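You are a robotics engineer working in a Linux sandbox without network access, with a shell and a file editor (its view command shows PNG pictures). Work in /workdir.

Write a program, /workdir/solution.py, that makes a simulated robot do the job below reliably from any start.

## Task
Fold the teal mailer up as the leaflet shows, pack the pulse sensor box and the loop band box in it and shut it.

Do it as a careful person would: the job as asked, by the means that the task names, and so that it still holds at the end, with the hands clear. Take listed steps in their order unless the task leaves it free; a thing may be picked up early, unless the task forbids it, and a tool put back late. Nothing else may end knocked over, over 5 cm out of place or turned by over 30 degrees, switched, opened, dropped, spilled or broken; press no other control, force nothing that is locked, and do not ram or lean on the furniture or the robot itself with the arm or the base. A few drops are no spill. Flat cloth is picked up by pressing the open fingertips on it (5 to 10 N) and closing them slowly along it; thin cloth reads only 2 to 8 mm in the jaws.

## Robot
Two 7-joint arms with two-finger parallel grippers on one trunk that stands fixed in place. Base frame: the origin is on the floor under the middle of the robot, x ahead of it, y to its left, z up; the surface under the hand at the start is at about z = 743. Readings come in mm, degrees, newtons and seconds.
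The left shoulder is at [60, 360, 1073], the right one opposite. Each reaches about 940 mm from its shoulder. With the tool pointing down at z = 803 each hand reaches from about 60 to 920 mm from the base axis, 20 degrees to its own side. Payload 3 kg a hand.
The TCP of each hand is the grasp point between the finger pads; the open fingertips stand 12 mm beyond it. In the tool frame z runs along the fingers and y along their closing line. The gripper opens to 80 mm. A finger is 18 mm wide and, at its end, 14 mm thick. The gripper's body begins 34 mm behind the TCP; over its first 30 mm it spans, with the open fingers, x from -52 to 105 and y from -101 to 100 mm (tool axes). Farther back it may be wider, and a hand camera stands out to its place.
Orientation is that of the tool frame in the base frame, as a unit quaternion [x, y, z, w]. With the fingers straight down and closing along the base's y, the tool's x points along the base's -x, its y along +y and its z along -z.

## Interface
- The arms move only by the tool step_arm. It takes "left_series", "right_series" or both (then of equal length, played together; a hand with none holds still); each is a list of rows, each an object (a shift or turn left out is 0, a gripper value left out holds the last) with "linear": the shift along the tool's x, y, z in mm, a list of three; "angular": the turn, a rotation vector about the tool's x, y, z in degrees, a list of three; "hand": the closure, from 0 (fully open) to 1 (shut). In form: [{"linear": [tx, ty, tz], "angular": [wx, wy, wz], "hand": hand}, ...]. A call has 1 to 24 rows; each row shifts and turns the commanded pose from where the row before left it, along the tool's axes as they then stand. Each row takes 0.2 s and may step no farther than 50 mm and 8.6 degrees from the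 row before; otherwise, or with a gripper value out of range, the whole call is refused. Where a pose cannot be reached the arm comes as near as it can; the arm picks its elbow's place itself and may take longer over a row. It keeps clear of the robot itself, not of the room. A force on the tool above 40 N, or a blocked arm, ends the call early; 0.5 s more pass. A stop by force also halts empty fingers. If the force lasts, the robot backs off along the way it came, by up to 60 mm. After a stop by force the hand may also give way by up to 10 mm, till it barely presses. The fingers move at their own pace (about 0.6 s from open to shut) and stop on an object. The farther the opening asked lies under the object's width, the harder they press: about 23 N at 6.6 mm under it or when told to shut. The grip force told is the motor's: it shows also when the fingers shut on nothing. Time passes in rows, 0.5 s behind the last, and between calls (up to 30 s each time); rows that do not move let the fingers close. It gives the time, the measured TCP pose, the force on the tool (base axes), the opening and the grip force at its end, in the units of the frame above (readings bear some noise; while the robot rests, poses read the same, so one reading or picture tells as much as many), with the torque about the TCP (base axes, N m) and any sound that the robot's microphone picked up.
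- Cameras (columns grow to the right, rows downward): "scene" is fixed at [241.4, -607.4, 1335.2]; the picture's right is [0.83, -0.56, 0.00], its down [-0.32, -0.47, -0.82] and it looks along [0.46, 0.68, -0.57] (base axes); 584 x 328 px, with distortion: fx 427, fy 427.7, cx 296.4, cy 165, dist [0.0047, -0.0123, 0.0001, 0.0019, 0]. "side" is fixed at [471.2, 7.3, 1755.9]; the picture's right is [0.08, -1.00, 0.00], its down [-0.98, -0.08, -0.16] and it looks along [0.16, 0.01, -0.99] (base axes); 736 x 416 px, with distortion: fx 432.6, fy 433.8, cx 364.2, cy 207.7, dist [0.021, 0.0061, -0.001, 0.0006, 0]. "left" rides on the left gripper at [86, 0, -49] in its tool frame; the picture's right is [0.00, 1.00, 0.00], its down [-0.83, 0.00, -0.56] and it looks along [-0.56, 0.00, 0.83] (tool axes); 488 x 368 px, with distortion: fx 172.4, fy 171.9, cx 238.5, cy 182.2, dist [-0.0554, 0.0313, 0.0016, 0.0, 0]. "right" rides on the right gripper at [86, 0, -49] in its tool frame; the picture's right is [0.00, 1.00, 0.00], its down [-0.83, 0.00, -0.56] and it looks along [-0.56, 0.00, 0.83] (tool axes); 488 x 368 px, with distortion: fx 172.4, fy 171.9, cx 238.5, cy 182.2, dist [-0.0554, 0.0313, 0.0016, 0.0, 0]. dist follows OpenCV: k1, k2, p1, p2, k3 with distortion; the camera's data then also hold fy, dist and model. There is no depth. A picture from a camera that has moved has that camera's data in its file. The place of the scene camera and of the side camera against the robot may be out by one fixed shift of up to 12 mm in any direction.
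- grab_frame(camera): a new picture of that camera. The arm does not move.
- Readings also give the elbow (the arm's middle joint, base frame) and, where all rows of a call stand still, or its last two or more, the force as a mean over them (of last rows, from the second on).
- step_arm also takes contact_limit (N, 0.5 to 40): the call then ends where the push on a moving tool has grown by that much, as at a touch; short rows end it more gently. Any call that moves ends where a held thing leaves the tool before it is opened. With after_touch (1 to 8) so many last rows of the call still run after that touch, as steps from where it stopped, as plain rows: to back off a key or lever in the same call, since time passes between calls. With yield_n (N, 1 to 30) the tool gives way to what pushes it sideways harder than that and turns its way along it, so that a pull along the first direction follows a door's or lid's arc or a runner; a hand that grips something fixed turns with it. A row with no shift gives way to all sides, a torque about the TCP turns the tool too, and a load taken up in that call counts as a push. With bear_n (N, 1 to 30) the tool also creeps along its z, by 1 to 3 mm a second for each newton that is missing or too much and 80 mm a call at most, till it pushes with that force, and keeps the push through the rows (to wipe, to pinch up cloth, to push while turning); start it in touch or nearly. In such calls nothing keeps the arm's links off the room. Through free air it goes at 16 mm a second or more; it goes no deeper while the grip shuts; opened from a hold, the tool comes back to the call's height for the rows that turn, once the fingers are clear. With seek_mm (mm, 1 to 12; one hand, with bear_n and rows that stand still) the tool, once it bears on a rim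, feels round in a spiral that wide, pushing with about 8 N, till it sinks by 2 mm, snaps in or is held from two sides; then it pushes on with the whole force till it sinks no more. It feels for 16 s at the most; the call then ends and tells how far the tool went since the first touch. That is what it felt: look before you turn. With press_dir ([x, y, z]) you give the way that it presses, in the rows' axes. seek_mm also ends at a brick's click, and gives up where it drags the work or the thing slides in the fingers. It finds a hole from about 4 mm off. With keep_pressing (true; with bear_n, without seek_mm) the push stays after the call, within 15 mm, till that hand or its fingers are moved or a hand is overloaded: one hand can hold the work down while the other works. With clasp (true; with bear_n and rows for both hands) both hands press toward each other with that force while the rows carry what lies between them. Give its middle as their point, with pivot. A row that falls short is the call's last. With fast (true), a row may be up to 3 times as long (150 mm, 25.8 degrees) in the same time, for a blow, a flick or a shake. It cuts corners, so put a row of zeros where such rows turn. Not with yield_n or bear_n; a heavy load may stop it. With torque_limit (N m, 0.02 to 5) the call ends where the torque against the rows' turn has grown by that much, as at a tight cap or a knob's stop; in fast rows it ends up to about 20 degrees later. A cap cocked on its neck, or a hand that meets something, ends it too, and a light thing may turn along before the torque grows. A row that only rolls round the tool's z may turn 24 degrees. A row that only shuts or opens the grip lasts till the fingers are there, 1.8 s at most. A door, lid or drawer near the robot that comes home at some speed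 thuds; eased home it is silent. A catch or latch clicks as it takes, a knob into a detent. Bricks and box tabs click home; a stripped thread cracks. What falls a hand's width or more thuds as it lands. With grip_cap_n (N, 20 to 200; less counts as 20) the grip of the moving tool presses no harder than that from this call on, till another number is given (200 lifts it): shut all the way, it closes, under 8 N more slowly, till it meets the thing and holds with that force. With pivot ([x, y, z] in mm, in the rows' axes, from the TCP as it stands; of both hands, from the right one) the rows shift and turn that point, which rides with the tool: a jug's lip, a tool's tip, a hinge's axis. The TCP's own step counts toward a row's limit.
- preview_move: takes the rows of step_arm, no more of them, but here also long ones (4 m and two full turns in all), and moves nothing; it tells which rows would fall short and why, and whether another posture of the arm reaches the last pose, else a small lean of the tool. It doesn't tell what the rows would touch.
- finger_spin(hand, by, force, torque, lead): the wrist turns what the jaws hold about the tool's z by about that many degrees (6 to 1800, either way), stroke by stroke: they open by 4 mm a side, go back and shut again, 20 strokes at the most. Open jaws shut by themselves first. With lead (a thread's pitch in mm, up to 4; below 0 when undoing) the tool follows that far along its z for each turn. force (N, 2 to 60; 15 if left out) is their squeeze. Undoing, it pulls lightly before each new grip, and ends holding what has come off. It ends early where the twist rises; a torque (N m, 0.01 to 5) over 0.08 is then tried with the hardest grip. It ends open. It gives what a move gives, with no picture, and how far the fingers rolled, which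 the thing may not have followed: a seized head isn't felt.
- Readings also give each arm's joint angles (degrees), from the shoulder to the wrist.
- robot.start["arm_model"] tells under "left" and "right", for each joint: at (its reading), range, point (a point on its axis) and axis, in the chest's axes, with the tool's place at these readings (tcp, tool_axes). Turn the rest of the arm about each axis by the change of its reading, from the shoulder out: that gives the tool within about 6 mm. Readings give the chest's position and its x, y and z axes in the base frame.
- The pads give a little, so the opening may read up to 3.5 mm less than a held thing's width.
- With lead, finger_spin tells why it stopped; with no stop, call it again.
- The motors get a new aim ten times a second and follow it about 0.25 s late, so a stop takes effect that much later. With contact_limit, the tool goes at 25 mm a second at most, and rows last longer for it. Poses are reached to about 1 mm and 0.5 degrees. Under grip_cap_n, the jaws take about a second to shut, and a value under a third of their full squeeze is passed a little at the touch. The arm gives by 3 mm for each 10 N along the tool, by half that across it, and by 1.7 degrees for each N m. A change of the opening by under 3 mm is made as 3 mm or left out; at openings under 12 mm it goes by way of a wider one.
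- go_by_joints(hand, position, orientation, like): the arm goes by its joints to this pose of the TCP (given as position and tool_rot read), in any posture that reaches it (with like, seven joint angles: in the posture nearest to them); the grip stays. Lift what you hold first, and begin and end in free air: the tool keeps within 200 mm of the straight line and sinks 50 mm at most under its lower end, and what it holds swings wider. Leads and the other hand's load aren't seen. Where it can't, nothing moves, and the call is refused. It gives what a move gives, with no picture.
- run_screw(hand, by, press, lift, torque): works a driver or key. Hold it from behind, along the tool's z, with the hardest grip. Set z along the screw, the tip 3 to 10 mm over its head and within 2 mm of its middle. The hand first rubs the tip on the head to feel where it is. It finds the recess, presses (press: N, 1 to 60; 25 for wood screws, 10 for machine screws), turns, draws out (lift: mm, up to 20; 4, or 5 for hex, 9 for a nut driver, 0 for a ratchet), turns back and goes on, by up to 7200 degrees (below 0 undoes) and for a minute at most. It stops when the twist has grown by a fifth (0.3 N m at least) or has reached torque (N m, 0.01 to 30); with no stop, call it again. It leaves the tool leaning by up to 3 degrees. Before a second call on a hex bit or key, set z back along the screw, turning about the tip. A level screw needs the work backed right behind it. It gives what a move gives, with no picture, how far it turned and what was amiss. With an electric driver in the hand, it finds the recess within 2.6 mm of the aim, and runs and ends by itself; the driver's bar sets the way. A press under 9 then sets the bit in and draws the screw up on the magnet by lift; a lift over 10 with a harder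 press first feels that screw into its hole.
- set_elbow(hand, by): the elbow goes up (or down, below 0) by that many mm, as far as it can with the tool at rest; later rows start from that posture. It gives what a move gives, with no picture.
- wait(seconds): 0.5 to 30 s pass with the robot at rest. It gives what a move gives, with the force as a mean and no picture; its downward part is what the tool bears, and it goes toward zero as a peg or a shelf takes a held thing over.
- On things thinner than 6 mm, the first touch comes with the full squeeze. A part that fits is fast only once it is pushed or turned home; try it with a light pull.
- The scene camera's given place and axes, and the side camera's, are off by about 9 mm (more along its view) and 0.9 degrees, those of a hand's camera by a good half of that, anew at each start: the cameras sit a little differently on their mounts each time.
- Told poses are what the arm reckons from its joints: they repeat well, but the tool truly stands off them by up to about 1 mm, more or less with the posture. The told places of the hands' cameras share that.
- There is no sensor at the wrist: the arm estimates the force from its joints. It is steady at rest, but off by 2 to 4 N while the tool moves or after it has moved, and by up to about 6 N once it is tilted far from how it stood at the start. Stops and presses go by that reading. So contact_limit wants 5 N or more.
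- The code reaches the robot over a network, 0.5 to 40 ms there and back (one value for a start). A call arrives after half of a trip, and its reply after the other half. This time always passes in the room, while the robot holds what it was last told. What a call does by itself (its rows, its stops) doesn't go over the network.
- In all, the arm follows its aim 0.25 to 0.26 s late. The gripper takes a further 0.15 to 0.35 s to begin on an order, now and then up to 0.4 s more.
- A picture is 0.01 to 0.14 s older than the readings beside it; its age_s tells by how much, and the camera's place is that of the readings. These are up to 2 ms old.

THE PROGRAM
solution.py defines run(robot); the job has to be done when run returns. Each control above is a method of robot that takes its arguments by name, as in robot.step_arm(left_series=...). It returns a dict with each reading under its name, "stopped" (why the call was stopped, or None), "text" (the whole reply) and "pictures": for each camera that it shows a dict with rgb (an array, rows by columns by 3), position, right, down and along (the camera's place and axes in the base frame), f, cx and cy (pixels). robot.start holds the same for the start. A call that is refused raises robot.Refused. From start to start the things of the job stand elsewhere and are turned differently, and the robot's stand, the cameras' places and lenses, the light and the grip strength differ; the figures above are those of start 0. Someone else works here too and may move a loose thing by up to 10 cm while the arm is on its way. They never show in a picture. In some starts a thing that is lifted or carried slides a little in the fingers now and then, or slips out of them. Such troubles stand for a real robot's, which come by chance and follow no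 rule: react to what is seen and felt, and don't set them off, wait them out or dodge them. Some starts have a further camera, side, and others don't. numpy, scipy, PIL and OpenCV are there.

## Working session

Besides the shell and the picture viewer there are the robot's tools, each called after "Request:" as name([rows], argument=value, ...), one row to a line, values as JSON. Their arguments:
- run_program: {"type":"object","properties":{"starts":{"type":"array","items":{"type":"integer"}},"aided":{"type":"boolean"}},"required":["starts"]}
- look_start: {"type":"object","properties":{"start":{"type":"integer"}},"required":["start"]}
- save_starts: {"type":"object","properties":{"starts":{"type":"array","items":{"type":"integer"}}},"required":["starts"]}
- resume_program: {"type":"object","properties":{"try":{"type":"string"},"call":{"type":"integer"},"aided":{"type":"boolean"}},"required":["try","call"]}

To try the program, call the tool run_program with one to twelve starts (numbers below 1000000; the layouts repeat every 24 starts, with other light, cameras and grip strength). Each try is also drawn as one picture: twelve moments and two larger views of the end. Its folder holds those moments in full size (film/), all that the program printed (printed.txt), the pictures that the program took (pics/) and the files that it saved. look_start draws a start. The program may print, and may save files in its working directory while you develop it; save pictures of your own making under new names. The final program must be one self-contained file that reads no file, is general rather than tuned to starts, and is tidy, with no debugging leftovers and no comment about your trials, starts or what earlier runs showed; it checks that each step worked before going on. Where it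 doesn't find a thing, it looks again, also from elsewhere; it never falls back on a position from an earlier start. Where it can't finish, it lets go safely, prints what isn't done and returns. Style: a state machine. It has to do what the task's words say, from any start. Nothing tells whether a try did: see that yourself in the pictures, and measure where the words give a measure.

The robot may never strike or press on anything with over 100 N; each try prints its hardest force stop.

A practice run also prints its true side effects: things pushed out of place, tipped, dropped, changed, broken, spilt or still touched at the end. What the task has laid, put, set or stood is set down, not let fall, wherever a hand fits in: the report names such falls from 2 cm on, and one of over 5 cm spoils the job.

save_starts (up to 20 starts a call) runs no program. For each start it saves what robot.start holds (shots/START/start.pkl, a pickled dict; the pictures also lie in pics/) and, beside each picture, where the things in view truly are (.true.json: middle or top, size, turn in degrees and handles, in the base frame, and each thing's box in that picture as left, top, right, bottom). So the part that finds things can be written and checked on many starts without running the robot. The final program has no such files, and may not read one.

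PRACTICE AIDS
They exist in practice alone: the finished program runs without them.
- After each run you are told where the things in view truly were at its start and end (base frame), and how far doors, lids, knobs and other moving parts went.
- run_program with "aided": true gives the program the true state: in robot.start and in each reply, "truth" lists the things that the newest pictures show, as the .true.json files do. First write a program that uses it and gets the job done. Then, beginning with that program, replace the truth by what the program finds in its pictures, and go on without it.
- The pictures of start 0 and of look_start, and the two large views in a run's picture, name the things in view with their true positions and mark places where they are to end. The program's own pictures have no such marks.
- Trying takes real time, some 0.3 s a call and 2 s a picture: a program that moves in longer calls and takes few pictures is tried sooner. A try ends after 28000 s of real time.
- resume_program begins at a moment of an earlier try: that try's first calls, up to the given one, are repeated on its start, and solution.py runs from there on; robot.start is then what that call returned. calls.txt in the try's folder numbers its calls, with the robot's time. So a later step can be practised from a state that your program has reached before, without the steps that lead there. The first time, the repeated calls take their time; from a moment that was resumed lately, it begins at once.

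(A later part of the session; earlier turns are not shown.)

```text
truly, at the end (base frame, mm): teal mailer middle [515.0, -63.0, 739.0], turned -98.0 degrees; pulse sensor box middle [526.0, -28.0, 750.0], turned 171.0 degrees; teal mailer inside top [519.0, -63.0, 741.0], turned -98.0 degrees; loop band box middle [517.0, -99.0, 749.0], turned -8.0 degrees; teal mailer right wall top middle [501.0, -157.0, 800.0], turned to 91.5 degrees (shut 90.0, open 0.0); teal mailer right front ear middle [470.0, -153.0, 769.0], turned to 89.5 degrees (shut 90.0, open 0.0); teal mailer right outer wall middle [501.0, -160.0, 770.0], turned to 89.6 degrees (shut 90.0, open 0.0); teal mailer left wall top middle [528.0, 31.0, 800.0], turned to 88.1 degrees (shut 90.0, open 0.0); teal mailer left front ear middle [496.0, 36.0, 769.0], turned to 89.5 degrees (shut 90.0, open 0.0); teal mailer right inner wall middle [502.0, -153.0, 770.0], turned to 87.8 degrees (shut 90.0, open 0.0); teal mailer right lid wing middle [504.0, -144.0, 776.0], turned to 103.0 degrees (shut 90.0, open 0.0); teal mailer right back ear middle [532.0, -161.0, 768.0], turned to 89.5 degrees (shut 90.0, open 0.0); teal mailer left outer wall middle [529.0, 35.0, 770.0], turned to 89.5 degrees (shut 90.0, open 0.0); teal mailer left inner wall middle [528.0, 28.0, 770.0], turned to 91.2 degrees (shut 90.0, open 0.0); teal mailer left lid wing middle [527.0, 19.0, 776.0], turned to 101.1 degrees (shut 90.0, open 0.0); teal mailer left back ear middle [559.0, 27.0, 768.0], turned to 89.5 degrees (shut 90.0, open 0.0)
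truly, parts that move: teal mailer left inner wall turns from 90 (shut) to 0 (open) degrees: 0 at the start, 0 to 106.7 on the way, 91.2 at the end; teal mailer left wall top turns from 90 (shut) to 0 (open) degrees: 0 at the start, -0.2 to 90.3 on the way, 88.1 at the end; teal mailer right inner wall turns from 90 (shut) to 0 (open) degrees: 0 at the start, 0 to 112.5 on the way, 87.8 at the end; teal mailer right wall top turns from 90 (shut) to 0 (open) degrees: 0 at the start, -0.1 to 92.8 on the way, 91.5 at the end; teal mailer left outer wall turns from 90 (shut) to 0 (open) degrees: -0 at the start, -2.1 to 90.4 on the way, 89.5 at the end; teal mailer right outer wall turns from 90 (shut) to 0 (open) degrees: -0 at the start, -2.2 to 90.4 on the way, 89.6 at the end; teal mailer left front ear turns from 90 (shut) to 0 (open) degrees: -0 at the start, -34 to 143.7 on the way, 89.5 at the end; teal mailer right front ear turns from 90 (shut) to 0 (open) degrees: -0 at the start, -34 to 135.4 on the way, 89.5 at the end

start 206: the program ran to its end; ended at 864 s after 369 calls; force stops 0; side effects: none; picture: runs/080_start206/film.png
truly, at the start (base frame, mm): teal mailer middle [578.0, 133.0, 735.0], turned -133.0 degrees; pulse sensor box middle [663.0, 414.0, 743.0], turned -5.0 degrees; teal mailer inside top [581.0, 130.0, 737.0], turned -133.0 degrees; loop band box middle [759.0, -359.0, 742.0], turned 57.0 degrees; teal mailer front wall middle [514.0, 192.0, 735.0], turned to 0.0 degrees (shut 90.0, open 0.0); teal mailer left front ear middle [597.0, 279.0, 735.0], turned to -0.0 degrees (shut 90.0, open 0.0); teal mailer right lid wing middle [631.0, -65.0, 735.0], turned to 0.0 degrees (shut 90.0, open 0.0); teal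 mailer right front ear middle [434.0, 103.0, 735.0], turned to -0.0 degrees (shut 90.0, open 0.0); teal mailer right back ear middle [559.0, -14.0, 735.0], turned to 0.0 degrees (shut 90.0, open 0.0); teal mailer left outer wall middle [666.0, 227.0, 735.0], turned to -0.0 degrees (shut 90.0, open 0.0); teal mailer right outer wall middle [490.0, 38.0, 735.0], turned to -0.0 degrees (shut 90.0, open 0.0); teal mailer left wall top middle [689.0, 252.0, 735.0], turned to 0.0 degrees (shut 90.0, open 0.0); teal mailer lid middle [705.0, 15.0, 735.0], turned to -0.0 degrees (shut 90.0, open 0.0); teal mailer tuck flap middle [764.0, -40.0, 735.0], turned to -0.0 degrees (shut 90.0, open 0.0); teal mailer back wall middle [642.0, 73.0, 735.0], turned to -0.0 degrees (shut 90.0, open 0.0); teal mailer right wall top middle [467.0, 13.0, 735.0], turned to 0.0 degrees (shut 90.0, open 0.0)
truly, at the end (base frame, mm): teal mailer middle [531.0, -72.0, 735.0], turned -92.0 degrees; pulse sensor box middle [537.0, -37.0, 746.0], turned -2.0 degrees; teal mailer inside top [535.0, -72.0, 737.0], turned -92.0 degrees; loop band box middle [535.0, -107.0, 745.0], turned -3.0 degrees; teal mailer right wall top middle [527.0, -167.0, 796.0], turned to 88.9 degrees (shut 90.0, open 0.0); teal mailer right front ear middle [496.0, -166.0, 765.0], turned to 89.5 degrees (shut 90.0, open 0.0); teal mailer left wall top middle [535.0, 23.0, 797.0], turned to 87.9 degrees (shut 90.0, open 0.0); teal mailer left front ear middle [503.0, 25.0, 765.0], turned to 89.5 degrees (shut 90.0, open 0.0); teal mailer right outer wall middle [527.0, -170.0, 766.0], turned to 89.5 degrees (shut 90.0, open 0.0); teal mailer right inner wall middle [527.0, -163.0, 767.0], turned to 90.4 degrees (shut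 90.0, open 0.0); teal mailer left outer wall middle [535.0, 27.0, 766.0], turned to 89.5 degrees (shut 90.0, open 0.0); teal mailer right lid wing middle [529.0, -154.0, 772.0], turned to 101.2 degrees (shut 90.0, open 0.0); teal mailer left inner wall middle [535.0, 20.0, 767.0], turned to 91.5 degrees (shut 90.0, open 0.0); teal mailer left lid wing middle [536.0, 10.0, 772.0], turned to 102.7 degrees (shut 90.0, open 0.0); teal mailer right back ear middle [558.0, -168.0, 764.0], turned to 89.5 degrees (shut 90.0, open 0.0); teal mailer left back ear middle [566.0, 22.0, 764.0], turned to 89.5 degrees (shut 90.0, open 0.0)
truly, parts that move: teal mailer front wall turns from 90 (shut) to 0 (open) degrees: 0 at the start, -4.5 to 152.2 on the way, 89.3 at the end; teal mailer left front ear turns from 90 (shut) to 0 (open) degrees: -0 at the start, -44.1 to 144.3 on the way, 89.5 at the end; teal mailer right lid wing turns from 90 (shut) to 0 (open) degrees: 0 at the start, 0 to 170.1 on the way, 101.2 at the end; teal mailer right front ear turns from 90 (shut) to 0 (open) degrees: -0 at the start, -44.1 to 143.7 on the way, 89.5 at the end; teal mailer right back ear turns from 90 (shut) to 0 (open) degrees: 0 at the start, -48.6 to 142.5 on the way, 89.5 at the end; teal mailer left outer wall turns from 90 (shut) to 0 (open) degrees: -0 at the start, -2.1 to 90.4 on the way, 89.5 at the end; teal mailer right outer wall turns from 90 (shut) to 0 (open) degrees: -0 at the start, -2.1 to 90.4 on the way, 89.5 at the end; teal mailer left wall top turns from 90 (shut) to 0 (open) degrees: 0 at the start, -0.2 to 92.9 on the way, 87.9 at the end

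start 207: the program ran to its end; ended at 857 s after 357 calls; force stops 0; side effects: none; picture: runs/080_start207/film.png
truly, at the start (base frame, mm): teal mailer middle [619.0, 23.0, 738.0], turned -40.0 degrees; pulse sensor box middle [781.0, 443.0, 746.0], turned 15.0 degrees; teal mailer inside top [621.0, 26.0, 740.0], turned -40.0 degrees; loop band box middle [552.0, -230.0, 745.0], turned 108.0 degrees; teal mailer left lid wing middle [645.0, 226.0, 738.0], turned to 0.0 degrees (shut 90.0, open 0.0); teal mailer left back ear middle [581.0, 166.0, 738.0], turned to 0.0 degrees (shut 90.0, open 0.0); teal mailer left inner wall middle [467.0, 148.0, 738.0], turned to 0.0 degrees (shut 90.0, open 0.0); teal mailer left wall top middle [493.0, 127.0, 738.0], turned to -0.0 degrees (shut 90.0, open 0.0); teal mailer left outer wall middle [519.0, 106.0, 738.0], turned to -0.0 degrees (shut 90.0, open 0.0); teal mailer front wall middle [563.0, -44.0, 738.0], turned to 0.0 degrees (shut 90.0, open 0.0); teal mailer right front ear middle [656.0, -119.0, 738.0], turned to -0.0 degrees (shut 90.0, open 0.0); teal mailer lid middle [729.0, 156.0, 738.0], turned to -0.0 degrees (shut 90.0, open 0.0); teal mailer back wall middle [674.0, 90.0, 738.0], turned to -0.0 degrees (shut 90.0, open 0.0); teal mailer left front ear middle [472.0, 34.0, 738.0], turned to -0.0 degrees (shut 90.0, open 0.0); teal mailer tuck flap middle [781.0, 219.0, 738.0], turned to -0.0 degrees (shut 90.0, open 0.0); teal mailer right outer wall middle [718.0, -59.0, 738.0], turned to -0.0 degrees (shut 90.0, open 0.0)
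truly, at the end (base frame, mm): teal mailer middle [537.0, -44.0, 738.0], turned -93.0 degrees; pulse sensor box middle [544.0, -7.0, 749.0], turned -3.0 degrees; teal mailer inside top [541.0, -44.0, 740.0], turned -93.0 degrees; loop band box middle [540.0, -79.0, 748.0], turned 176.0 degrees; teal mailer right wall top middle [531.0, -139.0, 799.0], turned to 93.4 degrees (shut 90.0, open 0.0); teal mailer right front ear middle [499.0, -137.0, 768.0], turned to 89.5 degrees (shut 90.0, open 0.0); teal mailer left wall top middle [543.0, 51.0, 799.0], turned to 88.8 degrees (shut 90.0, open 0.0); teal mailer left front ear middle [511.0, 53.0, 768.0], turned to 89.5 degrees (shut 90.0, open 0.0); teal mailer right outer wall middle [531.0, -142.0, 769.0], turned to 89.6 degrees (shut 90.0, open 0.0); teal mailer right inner wall middle [531.0, -135.0, 769.0], turned to 85.9 degrees (shut 90.0, open 0.0); teal mailer left outer wall middle [543.0, 55.0, 769.0], turned to 89.5 degrees (shut 90.0, open 0.0); teal mailer right lid wing middle [533.0, -126.0, 775.0], turned to 101.3 degrees (shut 90.0, open 0.0); teal mailer left inner wall middle [542.0, 48.0, 769.0], turned to 90.6 degrees (shut 90.0, open 0.0); teal mailer left lid wing middle [543.0, 39.0, 775.0], turned to 101.1 degrees (shut 90.0, open 0.0); teal mailer right back ear middle [562.0, -140.0, 767.0], turned to 89.5 degrees (shut 90.0, open 0.0); teal mailer left back ear middle [574.0, 49.0, 767.0], turned to 89.5 degrees (shut 90.0, open 0.0)
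truly, parts that move: teal mailer left lid wing turns from 90 (shut) to 0 (open) degrees: 0 at the start, 0 to 169.7 on the way, 101.1 at the end; teal mailer left back ear turns from 90 (shut) to 0 (open) degrees: 0 at the start, -40 to 140 on the way, 89.5 at the end; teal mailer left inner wall turns from 90 (shut) to 0 (open) degrees: 0 at the start, 0 to 107.3 on the way, 90.6 at the end; teal mailer left wall top turns from 90 (shut) to 0 (open) degrees: -0 at the start, -0.2 to 98 on the way, 88.8 at the end; teal mailer left outer wall turns from 90 (shut) to 0 (open) degrees: -0 at the start, -2.1 to 90.4 on the way, 89.5 at the end; teal mailer front wall turns from 90 (shut) to 0 (open) degrees: 0 at the start, -3.1 to 151.9 on the way, 89.3 at the end; teal mailer right front ear turns from 90 (shut) to 0 (open) degrees: -0 at the start, -43.1 to 142.5 on the way, 89.5 at the end; teal mailer lid turns from 90 (shut) to 0 (open) degrees: -0 at the start, -1.4 to 91.5 on the way, 91.5 at the end

start 208: the program ran to its end; ended at 840 s after 361 calls; force stops 1, the hardest at 40 N; side effects: none; picture: runs/080_start208/film.png
truly, at the start (base frame, mm): teal mailer middle [561.0, 7.0, 740.0], turned -122.0 degrees; pulse sensor box middle [617.0, 318.0, 747.0], turned 132.0 degrees; teal mailer inside top [564.0, 5.0, 741.0], turned -122.0 degrees; loop band box middle [611.0, -268.0, 747.0], turned -62.0 degrees; teal mailer right back ear middle [569.0, -140.0, 740.0], turned to 0.0 degrees (shut 90.0, open 0.0); teal mailer right lid wing middle [649.0, -178.0, 740.0], turned to 0.0 degrees (shut 90.0, open 0.0); teal mailer left front ear middle [552.0, 154.0, 740.0], turned to -0.0 degrees (shut 90.0, open 0.0);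 teal mailer right outer wall middle [492.0, -102.0, 740.0], turned to -0.0 degrees (shut 90.0, open 0.0); teal mailer right wall top middle [474.0, -131.0, 740.0], turned to 0.0 degrees (shut 90.0, open 0.0); teal mailer right inner wall middle [456.0, -159.0, 740.0], turned to 0.0 degrees (shut 90.0, open 0.0); teal mailer left wall top middle [647.0, 145.0, 740.0], turned to 0.0 degrees (shut 90.0, open 0.0); teal mailer back wall middle [634.0, -39.0, 740.0], turned to -0.0 degrees (shut 90.0, open 0.0); teal mailer left inner wall middle [665.0, 173.0, 740.0], turned to 0.0 degrees (shut 90.0, open 0.0); teal mailer left outer wall middle [629.0, 116.0, 740.0], turned to -0.0 degrees (shut 90.0, open 0.0); teal mailer lid middle [707.0, -85.0, 740.0], turned to -0.0 degrees (shut 90.0, open 0.0); teal mailer front wall middle [487.0, 53.0, 740.0], turned to 0.0 degrees (shut 90.0, open 0.0)
truly, at the end (base frame, mm): teal mailer middle [536.0, -69.0, 740.0], turned -94.0 degrees; pulse sensor box middle [542.0, -35.0, 750.0], turned 177.0 degrees; teal mailer inside top [540.0, -69.0, 741.0], turned -94.0 degrees; loop band box middle [537.0, -104.0, 750.0], turned -5.0 degrees; teal mailer right wall top middle [529.0, -164.0, 801.0], turned to 89.1 degrees (shut 90.0, open 0.0); teal mailer right front ear middle [498.0, -162.0, 769.0], turned to 89.5 degrees (shut 90.0, open 0.0); teal mailer left wall top middle [542.0, 26.0, 801.0], turned to 87.9 degrees (shut 90.0, open 0.0); teal mailer left front ear middle [511.0, 28.0, 769.0], turned to 89.5 degrees (shut 90.0, open 0.0); teal mailer right outer wall middle [529.0, -167.0, 771.0], turned to 89.5 degrees (shut 90.0, open 0.0); teal mailer right inner wall middle [530.0, -160.0, 771.0], turned to 90.3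 degrees (shut 90.0, open 0.0); teal mailer right lid wing middle [531.0, -151.0, 776.0], turned to 101.7 degrees (shut 90.0, open 0.0); teal mailer left outer wall middle [543.0, 29.0, 771.0], turned to 89.5 degrees (shut 90.0, open 0.0); teal mailer left inner wall middle [542.0, 22.0, 771.0], turned to 91.4 degrees (shut 90.0, open 0.0); teal mailer left lid wing middle [542.0, 12.0, 777.0], turned to 103.3 degrees (shut 90.0, open 0.0); teal mailer right back ear middle [560.0, -166.0, 769.0], turned to 89.5 degrees (shut 90.0, open 0.0); teal mailer left back ear middle [573.0, 24.0, 769.0], turned to 89.5 degrees (shut 90.0, open 0.0)
truly, parts that move: teal mailer right back ear turns from 90 (shut) to 0 (open) degrees: 0 at the start, -46.1 to 144.9 on the way, 89.5 at the end; teal mailer right lid wing turns from 90 (shut) to 0 (open) degrees: 0 at the start, 0 to 170.3 on the way, 101.7 at the end; teal mailer left front ear turns from 90 (shut) to 0 (open) degrees: -0 at the start, -27.8 to 144.9 on the way, 89.5 at the end; teal mailer right outer wall turns from 90 (shut) to 0 (open) degrees: -0 at the start, -2.1 to 90.4 on the way, 89.5 at the end; teal mailer right wall top turns from 90 (shut) to 0 (open) degrees: 0 at the start, -0.2 to 90.3 on the way, 89.1 at the end; teal mailer right inner wall turns from 90 (shut) to 0 (open) degrees: 0 at the start, 0 to 111.9 on the way, 90.3 at the end; teal mailer left wall top turns from 90 (shut) to 0 (open) degrees: 0 at the start, -0.3 to 89.5 on the way, 87.9 at the end; teal mailer back wall turns from 90 (shut) to 0 (open) degrees: -0 at the start, -2.3 to 152.4 on the way, 90.9 at the end

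start 209: the program ran to its end; ended at 885 s after 378 calls; force stops 0; side effects: none; picture: runs/080_start209/film.png
truly, at the start (base frame, mm): teal mailer middle [615.0, 31.0, 751.0], turned -33.0 degrees; pulse sensor box middle [581.0, 336.0, 758.0], turned -52.0 degrees; teal mailer inside top [617.0, 35.0, 752.0], turned -33.0 degrees; loop band box middle [582.0, -351.0, 758.0], turned 94.0 degrees; teal mailer front wall middle [567.0, -41.0, 751.0], turned to 0.0 degrees (shut 90.0, open 0.0); teal mailer left lid wing middle [617.0, 236.0, 751.0], turned to 0.0 degrees (shut 90.0, open 0.0); teal mailer right front ear middle [668.0, -106.0, 751.0], turned to -0.0 degrees (shut 90.0, open 0.0); teal mailer tuck flap middle [753.0, 244.0, 751.0], turned to -0.0 degrees (shut 90.0, open 0.0); teal mailer lid middle [709.0, 176.0, 751.0], turned to -0.0 degrees (shut 90.0, open 0.0); teal mailer left back ear middle [561.0, 169.0, 751.0], turned to 0.0 degrees (shut 90.0, open 0.0); teal mailer left front ear middle [467.0, 25.0, 751.0], turned to -0.0 degrees (shut 90.0, open 0.0); teal mailer back wall middle [662.0, 104.0, 751.0], turned to -0.0 degrees (shut 90.0, open 0.0); teal mailer right outer wall middle [723.0, -39.0, 751.0], turned to -0.0 degrees (shut 90.0, open 0.0); teal mailer right wall top middle [751.0, -58.0, 751.0], turned to 0.0 degrees (shut 90.0, open 0.0); teal mailer left outer wall middle [507.0, 102.0, 751.0], turned to -0.0 degrees (shut 90.0, open 0.0); teal mailer right lid wing middle [801.0, 117.0, 751.0], turned to 0.0 degrees (shut 90.0, open 0.0)
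truly, at the end (base frame, mm): teal mailer middle [522.0, -78.0, 751.0], turned -92.0 degrees; pulse sensor box middle [528.0, -43.0, 761.0], turned -2.0 degrees; teal mailer inside top [526.0, -78.0, 752.0], turned -92.0 degrees; loop band box middle [527.0, -114.0, 761.0], turned 179.0 degrees; teal mailer right wall top middle [519.0, -173.0, 812.0], turned to 89.4 degrees (shut 90.0, open 0.0); teal mailer left wall top middle [525.0, 17.0, 812.0], turned to 90.4 degrees (shut 90.0, open 0.0); teal mailer right front ear middle [487.0, -172.0, 780.0], turned to 89.5 degrees (shut 90.0, open 0.0); teal mailer left front ear middle [493.0, 18.0, 780.0], turned to 89.5 degrees (shut 90.0, open 0.0); teal mailer right outer wall middle [519.0, -176.0, 781.0], turned to 89.5 degrees (shut 90.0, open 0.0); teal mailer right inner wall middle [519.0, -169.0, 782.0], turned to 90.0 degrees (shut 90.0, open 0.0); teal mailer left outer wall middle [525.0, 21.0, 781.0], turned to 89.5 degrees (shut 90.0, open 0.0); teal mailer right lid wing middle [520.0, -160.0, 787.0], turned to 102.1 degrees (shut 90.0, open 0.0); teal mailer left inner wall middle [525.0, 13.0, 782.0], turned to 88.9 degrees (shut 90.0, open 0.0); teal mailer left lid wing middle [525.0, 4.0, 787.0], turned to 101.9 degrees (shut 90.0, open 0.0); teal mailer right back ear middle [550.0, -174.0, 779.0], turned to 89.5 degrees (shut 90.0, open 0.0); teal mailer left back ear middle [556.0, 16.0, 779.0], turned to 89.5 degrees (shut 90.0, open 0.0)
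truly, parts that move: teal mailer front wall turns from 90 (shut) to 0 (open) degrees: 0 at the start, -4.6 to 153.2 on the way, 89.3 at the end; teal mailer left lid wing turns from 90 (shut) to 0 (open) degrees: 0 at the start, 0 to 170 on the way, 101.9 at the end; teal mailer right front ear turns from 90 (shut) to 0 (open) degrees: -0 at the start, -47.9 to 143.5 on the way, 89.5 at the end; teal mailer tuck flap turns from 90 (shut) to 0 (open) degrees: -0 at the start, -0 to 111.9 on the way, 88.1 at the end; teal mailer lid turns from 90 (shut) to 0 (open) degrees: -0 at the start, -2.8 to 91.5 on the way, 91.5 at the end; teal mailer left back ear turns from 90 (shut) to 0 (open) degrees: 0 at the start, -44.3 to 143 on the way, 89.5 at the end; teal mailer left front ear turns from 90 (shut) to 0 (open) degrees: -0 at the start, -47.9 to 145 on the way, 89.5 at the end; teal mailer back wall turns from 90 (shut) to 0 (open) degrees: -0 at the start, -1.5 to 151.9 on the way, 90.9 at the end

start 210: the program ran to its end; ended at 866 s after 365 calls; force stops 1, the hardest at 40 N; side effects: none; picture: runs/080_start210/film.png
truly, at the start (base frame, mm): teal mailer middle [595.0, 47.0, 740.0], turned -69.0 degrees; pulse sensor box middle [749.0, 393.0, 747.0], turned -70.0 degrees; teal mailer inside top [599.0, 48.0, 741.0], turned -69.0 degrees; loop band box middle [685.0, -249.0, 747.0], turned -127.0 degrees; teal mailer right inner wall middle [666.0, -136.0, 740.0], turned to 0.0 degrees (shut 90.0, open 0.0); teal mailer right wall top middle [654.0, -105.0, 740.0], turned to 0.0 degrees (shut 90.0, open 0.0); teal mailer right outer wall middle [642.0, -73.0, 740.0], turned to -0.0 degrees (shut 90.0, open 0.0); teal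 mailer right front ear middle [559.0, -96.0, 740.0], turned to -0.0 degrees (shut 90.0, open 0.0); teal mailer left inner wall middle [524.0, 230.0, 740.0], turned to 0.0 degrees (shut 90.0, open 0.0); teal mailer left wall top middle [536.0, 199.0, 740.0], turned to 0.0 degrees (shut 90.0, open 0.0); teal mailer left outer wall middle [548.0, 167.0, 740.0], turned to -0.0 degrees (shut 90.0, open 0.0); teal mailer right back ear middle [718.0, -34.0, 740.0], turned to 0.0 degrees (shut 90.0, open 0.0); teal mailer left front ear middle [472.0, 127.0, 740.0], turned to -0.0 degrees (shut 90.0, open 0.0); teal mailer left back ear middle [631.0, 190.0, 740.0], turned to 0.0 degrees (shut 90.0, open 0.0); teal mailer front wall middle [514.0, 15.0, 740.0], turned to 0.0 degrees (shut 90.0, open 0.0); teal mailer right lid wing middle [796.0, 8.0, 740.0], turned to 0.0 degrees (shut 90.0, open 0.0)
truly, at the end (base frame, mm): teal mailer middle [543.0, -65.0, 740.0], turned -85.0 degrees; pulse sensor box middle [544.0, -30.0, 750.0], turned 5.0 degrees; teal mailer inside top [547.0, -65.0, 741.0], turned -85.0 degrees; loop band box middle [551.0, -100.0, 750.0], turned -176.0 degrees; teal mailer left wall top middle [535.0, 30.0, 801.0], turned to 88.7 degrees (shut 90.0, open 0.0); teal mailer left front ear middle [503.0, 27.0, 769.0], turned to 89.5 degrees (shut 90.0, open 0.0); teal mailer right wall top middle [551.0, -160.0, 801.0], turned to 88.0 degrees (shut 90.0, open 0.0); teal mailer right front ear middle [519.0, -163.0, 769.0], turned to 89.5 degrees (shut 90.0, open 0.0); teal mailer left outer wall middle [535.0, 33.0, 771.0], turned to 89.5 degrees (shut 90.0, open 0.0); teal mailer left inner wall middle [535.0, 26.0, 771.0], turned to 90.6 degrees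 (shut 90.0, open 0.0); teal mailer left lid wing middle [537.0, 17.0, 776.0], turned to 101.4 degrees (shut 90.0, open 0.0); teal mailer right outer wall middle [551.0, -164.0, 771.0], turned to 89.5 degrees (shut 90.0, open 0.0); teal mailer right inner wall middle [550.0, -156.0, 771.0], turned to 91.4 degrees (shut 90.0, open 0.0); teal mailer right lid wing middle [550.0, -147.0, 777.0], turned to 102.7 degrees (shut 90.0, open 0.0); teal mailer left back ear middle [566.0, 32.0, 769.0], turned to 89.5 degrees (shut 90.0, open 0.0); teal mailer right back ear middle [582.0, -158.0, 769.0], turned to 89.5 degrees (shut 90.0, open 0.0)
truly, parts that move: teal mailer right inner wall turns from 90 (shut) to 0 (open) degrees: 0 at the start, 0 to 108 on the way, 91.4 at the end; teal mailer right wall top turns from 90 (shut) to 0 (open) degrees: 0 at the start, -0.1 to 89.6 on the way, 88 at the end; teal mailer right outer wall turns from 90 (shut) to 0 (open) degrees: -0 at the start, -2.3 to 90.4 on the way, 89.5 at the end; teal mailer right front ear turns from 90 (shut) to 0 (open) degrees: -0 at the start, -49.7 to 142.9 on the way, 89.5 at the end; teal mailer left inner wall turns from 90 (shut) to 0 (open) degrees: 0 at the start, 0 to 106.4 on the way, 90.6 at the end; teal mailer left wall top turns from 90 (shut) to 0 (open) degrees: 0 at the start, -0.2 to 96.1 on the way, 88.7 at the end; teal mailer left outer wall turns from 90 (shut) to 0 (open) degrees: -0 at the start, -2.3 to 90.4 on the way, 89.5 at the end; teal mailer right back ear turns from 90 (shut) to 0 (open) degrees: 0 at the start, -39 to 143.6 on the way, 89.5 at the end

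start 211: the program ran to its end; ended at 858 s after 371 calls; force stops 0; side effects: none; picture: runs/080_start211/film.png
truly, at the start (base frame, mm): teal mailer middle [642.0, 18.0, 739.0], turned -168.0 degrees; pulse sensor box middle [686.0, 291.0, 747.0], turned 79.0 degrees; teal mailer inside top [642.0, 14.0, 741.0], turned -168.0 degrees; loop band box middle [543.0, -333.0, 746.0], turned -40.0 degrees; teal mailer tuck flap middle [696.0, -231.0, 739.0], turned to -0.0 degrees (shut 90.0, open 0.0); teal mailer right lid wing middle [572.0, -175.0, 739.0], turned to 0.0 degrees (shut 90.0, open 0.0); teal mailer lid middle [679.0, -151.0, 739.0], turned to -0.0 degrees (shut 90.0, open 0.0); teal mailer right front ear middle [506.0, 75.0, 739.0], turned to -0.0 degrees (shut 90.0, open 0.0); teal mailer front wall middle [623.0, 102.0, 739.0], turned to 0.0 degrees (shut 90.0, open 0.0); teal mailer right back ear middle [543.0, -92.0, 739.0], turned to 0.0 degrees (shut 90.0, open 0.0); teal mailer back wall middle [660.0, -68.0, 739.0], turned to -0.0 degrees (shut 90.0, open 0.0); teal mailer left lid wing middle [786.0, -128.0, 739.0], turned to 0.0 degrees (shut 90.0, open 0.0); teal mailer right outer wall middle [516.0, -10.0, 739.0], turned to -0.0 degrees (shut 90.0, open 0.0); teal mailer right wall top middle [483.0, -18.0, 739.0], turned to -0.0 degrees (shut 90.0, open 0.0); teal mailer left front ear middle [740.0, 127.0, 739.0], turned to -0.0 degrees (shut 90.0, open 0.0); teal mailer right inner wall middle [450.0, -25.0, 739.0], turned to -0.0 degrees (shut 90.0, open 0.0)
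truly, at the end (base frame, mm): teal mailer middle [546.0, -75.0, 739.0], turned -99.0 degrees; pulse sensor box middle [557.0, -41.0, 750.0], turned -9.0 degrees; teal mailer inside top [550.0, -75.0, 741.0], turned -99.0 degrees; loop band box middle [546.0, -109.0, 749.0], turned -9.0 degrees; teal mailer right wall top middle [531.0, -169.0, 800.0], turned to 87.2 degrees (shut 90.0, open 0.0); teal mailer right front ear middle [499.0, -164.0, 769.0], turned to 89.5 degrees (shut 90.0, open 0.0); teal mailer right outer wall middle [530.0, -172.0, 770.0], turned to 89.6 degrees (shut 90.0, open 0.0); teal mailer left front ear middle [530.0, 24.0, 769.0], turned to 89.5 degrees (shut 90.0, open 0.0); teal mailer right inner wall middle [531.0, -165.0, 771.0], turned to 92.1 degrees (shut 90.0, open 0.0); teal mailer left wall top middle [561.0, 19.0, 800.0], turned to 89.3 degrees (shut 90.0, open 0.0); teal mailer right lid wing middle [534.0, -156.0, 776.0], turned to 101.4 degrees (shut 90.0, open 0.0); teal mailer right back ear middle [561.0, -174.0, 768.0], turned to 89.5 degrees (shut 90.0, open 0.0); teal mailer left outer wall middle [562.0, 23.0, 770.0], turned to 89.5 degrees (shut 90.0, open 0.0); teal mailer left inner wall middle [561.0, 15.0, 770.0], turned to 90.0 degrees (shut 90.0, open 0.0); teal mailer left lid wing middle [560.0, 7.0, 776.0], turned to 101.5 degrees (shut 90.0, open 0.0); teal mailer left back ear middle [592.0, 14.0, 768.0], turned to 89.5 degrees (shut 90.0, open 0.0)
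truly, parts that move: teal mailer tuck flap turns from 90 (shut) to 0 (open) degrees: -0 at the start, -0 to 107.7 on the way, 88.2 at the end; teal mailer right lid wing turns from 90 (shut) to 0 (open) degrees: 0 at the start, 0 to 169.5 on the way, 101.4 at the end; teal mailer lid turns from 90 (shut) to 0 (open) degrees: -0 at the start, -2.5 to 91.4 on the way, 91.4 at the end; teal mailer right front ear turns from 90 (shut) to 0 (open) degrees: -0 at the start, -41 to 143.1 on the way, 89.5 at the end; teal mailer front wall turns from 90 (shut) to 0 (open) degrees: 0 at the start, -4.3 to 151.4 on the way, 89.3 at the end; teal mailer right back ear turns from 90 (shut) to 0 (open) degrees: 0 at the start, -45.6 to 143.4 on the way, 89.5 at the end; teal mailer back wall turns from 90 (shut) to 0 (open) degrees: -0 at the start, -1.3 to 152.3 on the way, 91 at the end; teal mailer left lid wing turns from 90 (shut) to 0 (open) degrees: 0 at the start, 0 to 169.4 on the way, 101.5 at the end
```

```bash
cd /workdir && dev/sumlog
```

```text
# 080_start200 clear_spacex3 arrangex3 | agree>=0.64 err [ 0.3 -0.1] max [0.9 1.8 0.5]
   The mailer is folded, packed and shut.
# 080_start201 clear_spacex3 arrangex3 | agree>=0.67 err [-0.6 -0.2] max [1.1 2.3 0.6]
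   The mailer is folded, packed and shut.
# 080_start202 clear_spacex3 arrangex3 | agree>=0.66 err [-0.  -0.2] max [1.4 1.7 0.6]
   The mailer is folded, packed and shut.
# 080_start203 clear_spacex3 arrangex3 packx5 | agree>=0.65 err [ 1.5 -1. ] max [2.4 2.6 0.7]
   283 =TROUBLE | F89 B89 lf90 lb90 lo90 lt88 li91 rf90? rb90? ro89 rt88 ri91
     in pack:raise Trouble(f'the {name} is not in the hand') [ 40.  29.  -0. 115.   0.  36.  42.] [  8.   6. -26. 153.  71.  81.  21.]
   Trouble with packing the boxes: the pulse sensor box is not in the hand
   The mailer is folded, packed and shut.
# 080_start204 clear_spacex3 arrangex4 | agree>=0.68 err [-0.4  0.1] max [0.9 1.6 0.7]
   The mailer is folded, packed and shut.
# 080_start205 clear_spacex2 arrangex4 packx5 | agree>=0.6 err [-1.1  0.2] max [2.9 1.5 0.7]
     ! 76 stopped in row 19 (left hand): the force on the tool passed its limit at 40 N (the readings are from after the stop); the commanded pose is now the measured one
   286 =TROUBLE | F89 B89 lf90 lb90 lo90 lt89 li90 rf90? rb90? ro89 rt89 ri90
     in pack:raise Trouble(f'the {name} is not in the hand') [ 51.  30. -11. 117.   9.  35.  29.] [ 13.   8. -30. 153.  73.  81.  19.]
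   Trouble with packing the boxes: the pulse sensor box is not in the hand
   The mailer is folded, packed and shut.
# 080_start206 clear_spacex3 arrangex3 | agree>=0.65 err [0.  0.8] max [1.3 1.8 0.6]
   The mailer is folded, packed and shut.
# 080_start207 clear_spacex2 arrangex4 | agree>=0.73 err [-0.9  0.2] max [2.  2.1 0.5]
   The mailer is folded, packed and shut.
# 080_start208 clear_spacex3 arrangex3 | agree>=0.65 err [0.1 0. ] max [0.8 1.8 0.9]
     ! 109 stopped in row 4 (left hand): the force on the tool passed its limit at 40 N (the readings are from after the stop); the commanded pose is now the measured one
   The mailer is folded, packed and shut.
# 080_start209 clear_spacex3 arrangex4 | agree>=0.66 err [-0.3  1. ] max [1.9 2.  0.6]
   The mailer is folded, packed and shut.
# 080_start210 clear_spacex3 arrangex3 | agree>=0.67 err [-0.3  1.3] max [1.  2.3 0.6]
     ! 356 stopped in row 11 (left hand): the force on the tool passed its limit at 40 N (the readings are from after the stop); the commanded pose is now the measured one
   The mailer is folded, packed and shut.
# 080_start211 clear_spacex3 arrangex3 | agree>=0.58 err [-0.1  0.5] max [0.9 1.3 1. ]
   The mailer is folded, packed and shut.
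```

```bash
cd /workdir && for s in 203 205; do grep -A22 -m1 "== pack" runs/080_start$s/log.txt | cut -c1-170; echo; done; grep -h "carry \[" runs/080*/log.txt runs/076*/log.txt | sed 's/^[0-9]* //; s/|.*//' | awk '{$1=$1};1' | cut -c1-40 | sort | uniq -c | sort -k1nr | head -5
```

```text
269 == pack t=624 | moved -2,1,-2 y1 t0 | F89 B89 lf90 lb90 lo90 lt88 li91 rf90 rb90 ro90 rt88 ri91
280 carry [-10.   0.  13.] 0 lgrip 48.3/20N | moved -2,1,-2 y1 t0 | 
281 carry [-10.   1.  12.] 0 lgrip 48.3/19N | moved -2,1,-2 y1 t0 | 
  ~ 282 pulse sensor box [515. 183. 775.] -> [515.  56. 758.] hand 110 last seen 282
  ! 282 stopped in row 7 (left hand): the held thing left the tool; the commanded pose is now the measured one
283 =TROUBLE | F89 B89 lf90 lb90 lo90 lt88 li91 rf90? rb90? ro89 rt88 ri91
  in pack:raise Trouble(f'the {name} is not in the hand') [ 40.  29.  -0. 115.   0.  36.  42.] [  8.   6. -26. 153.  71.  81.  21.]
Trouble with packing the boxes: the pulse sensor box is not in the hand
286 == pack t=648 | F89 B89 lf90 lb90 lo90 lt88 li91 rf90? rb90? ro89 rt88 ri91?
291 see 0.68 at [529.7 -70.  749.7] -87.4 err 2.0 -0.4 y-0.4  :
310 on box llag 0.1,-0.0,2.9 | moved -2,0,-2 y0 t0 | 
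  ~ 311 pulse sensor box [515.  56. 758.] -> [527. 240. 758.] hand 26 last seen 311
311 slid llag 0.7,1.1,2.7 | moved -2,0,-2 y0 t0 | 
314 == pack t=687 | moved -2,0,-2 y0 t0 | F89 B89 lf90 lb90 lo90 lt88 li91 rf90 rb90? ro90 rt88 ri91
320 see 0.73 at [529.3 -70.1 749.7] -87.4 err 2.1 -0.8 y-0.4  :
331 carry [-9.  1. 11.] 0 lgrip 48.3/19N | moved -2,1,-2 y0 t0 | 
332 carry [-9.  1. 12.] 0 lgrip 48.3/20N | moved -2,1,-2 y0 t0 | 
333 carry [-10.   1.  12.] 1 lgrip 48.3/20N | moved -2,1,-2 y0 t0 | 
334 down lgrip 48.3/20N | moved -2,1,-2 y0 t0 | 
336 == pack t=715 | moved -2,1,-2 y0 t0 | F89 B89 lf90 lb90 lo90 lt88 li91 rf90? rb90? ro89 rt88 ri91
342 see 0.74 at [529.6 -69.9 749.7] -87.4 err 1.8 -0.5 y-0.4  :
354 carry [-9. -1. 12.] 0 llag 0.9,0.2,0.3 rgrip 46.4/20N | moved -2,0,-2 y0 t0 | 
355 carry [-9.  0. 11.] 0 rgrip 46.4/19N | moved -2,0,-2 y0 t0 | 

272 == pack t=624 | F89 B89 lf90 lb90 lo90 lt89 li90 rf90 rb90 ro90 rt89 ri90
283 carry [-8. -1. 12.] 0 lgrip 48.7/17N | 
284 carry [-8. -1. 12.] 0 lgrip 48.7/16N | 
  ~ 285 pulse sensor box [534. 190. 765.] -> [529. 133. 747.] hand 106 last seen 285
  ! 285 stopped in row 5 (left hand): the held thing left the tool; the commanded pose is now the measured one
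286 =TROUBLE | F89 B89 lf90 lb90 lo90 lt89 li90 rf90? rb90? ro89 rt89 ri90
  in pack:raise Trouble(f'the {name} is not in the hand') [ 51.  30. -11. 117.   9.  35.  29.] [ 13.   8. -30. 153.  73.  81.  19.]
Trouble with packing the boxes: the pulse sensor box is not in the hand
289 == pack t=648 llag -0.6,-0.3,-0.8 | F89 B89 lf90 lb90 lo90 lt89 li90 rf90? rb90? ro89 rt89 ri90?
295 see 0.67 at [519.8 -59.6 738.8] -94.4 err -0.5 0.8 y-0.4  :
312 on box llag -1.0,0.7,2.2 | 
  ~ 313 pulse sensor box [529. 133. 747.] -> [553. 245. 747.] hand 26 last seen 313
313 slid llag 0.6,0.4,1.8 | 
316 == pack t=680 | F89 B89 lf90 lb90 lo90 lt89 li90 rf90 rb90 ro90 rt89 ri90
321 see 0.68 at [519.9 -59.4 738.8] -94.5 err -0.7 0.8 y-0.5  :
332 carry [-8. -1. 12.] 0 lgrip 48.7/17N | 
333 carry [-8. -1. 12.] 0 lgrip 48.7/17N | 
334 carry [-9.  0. 11.] 0 lgrip 48.7/17N | 
335 down lgrip 48.7/16N | 
337 == pack t=708 llag 1.4,0.1,-0.3 | F89 B89 lf90 lb90 lo90 lt89 li90 rf90? rb90? ro89 rt89 ri90
342 see 0.74 at [519.5 -58.3 738.8] -94.5 err -0.7 0.4 y0.5  :
353 carry [-9. -2. 12.] 0 rgrip 46.7/16N | 
354 carry [-8. -2. 11.] 0 rgrip 46.7/16N | 

      3 carry [-8. -1. 12.] 0 lgrip 48.7/17N
      2 carry [-7. 0. 8.] 0 rgrip 46.8/14N
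      2 carry [-8. -1. 10.] 0 lgrip 48.6/16N
      2 carry [-8. -1. 10.] 0 rgrip 46.4/24N
      2 carry [-8. -1. 10.] 0 rgrip 46.7/19N
```

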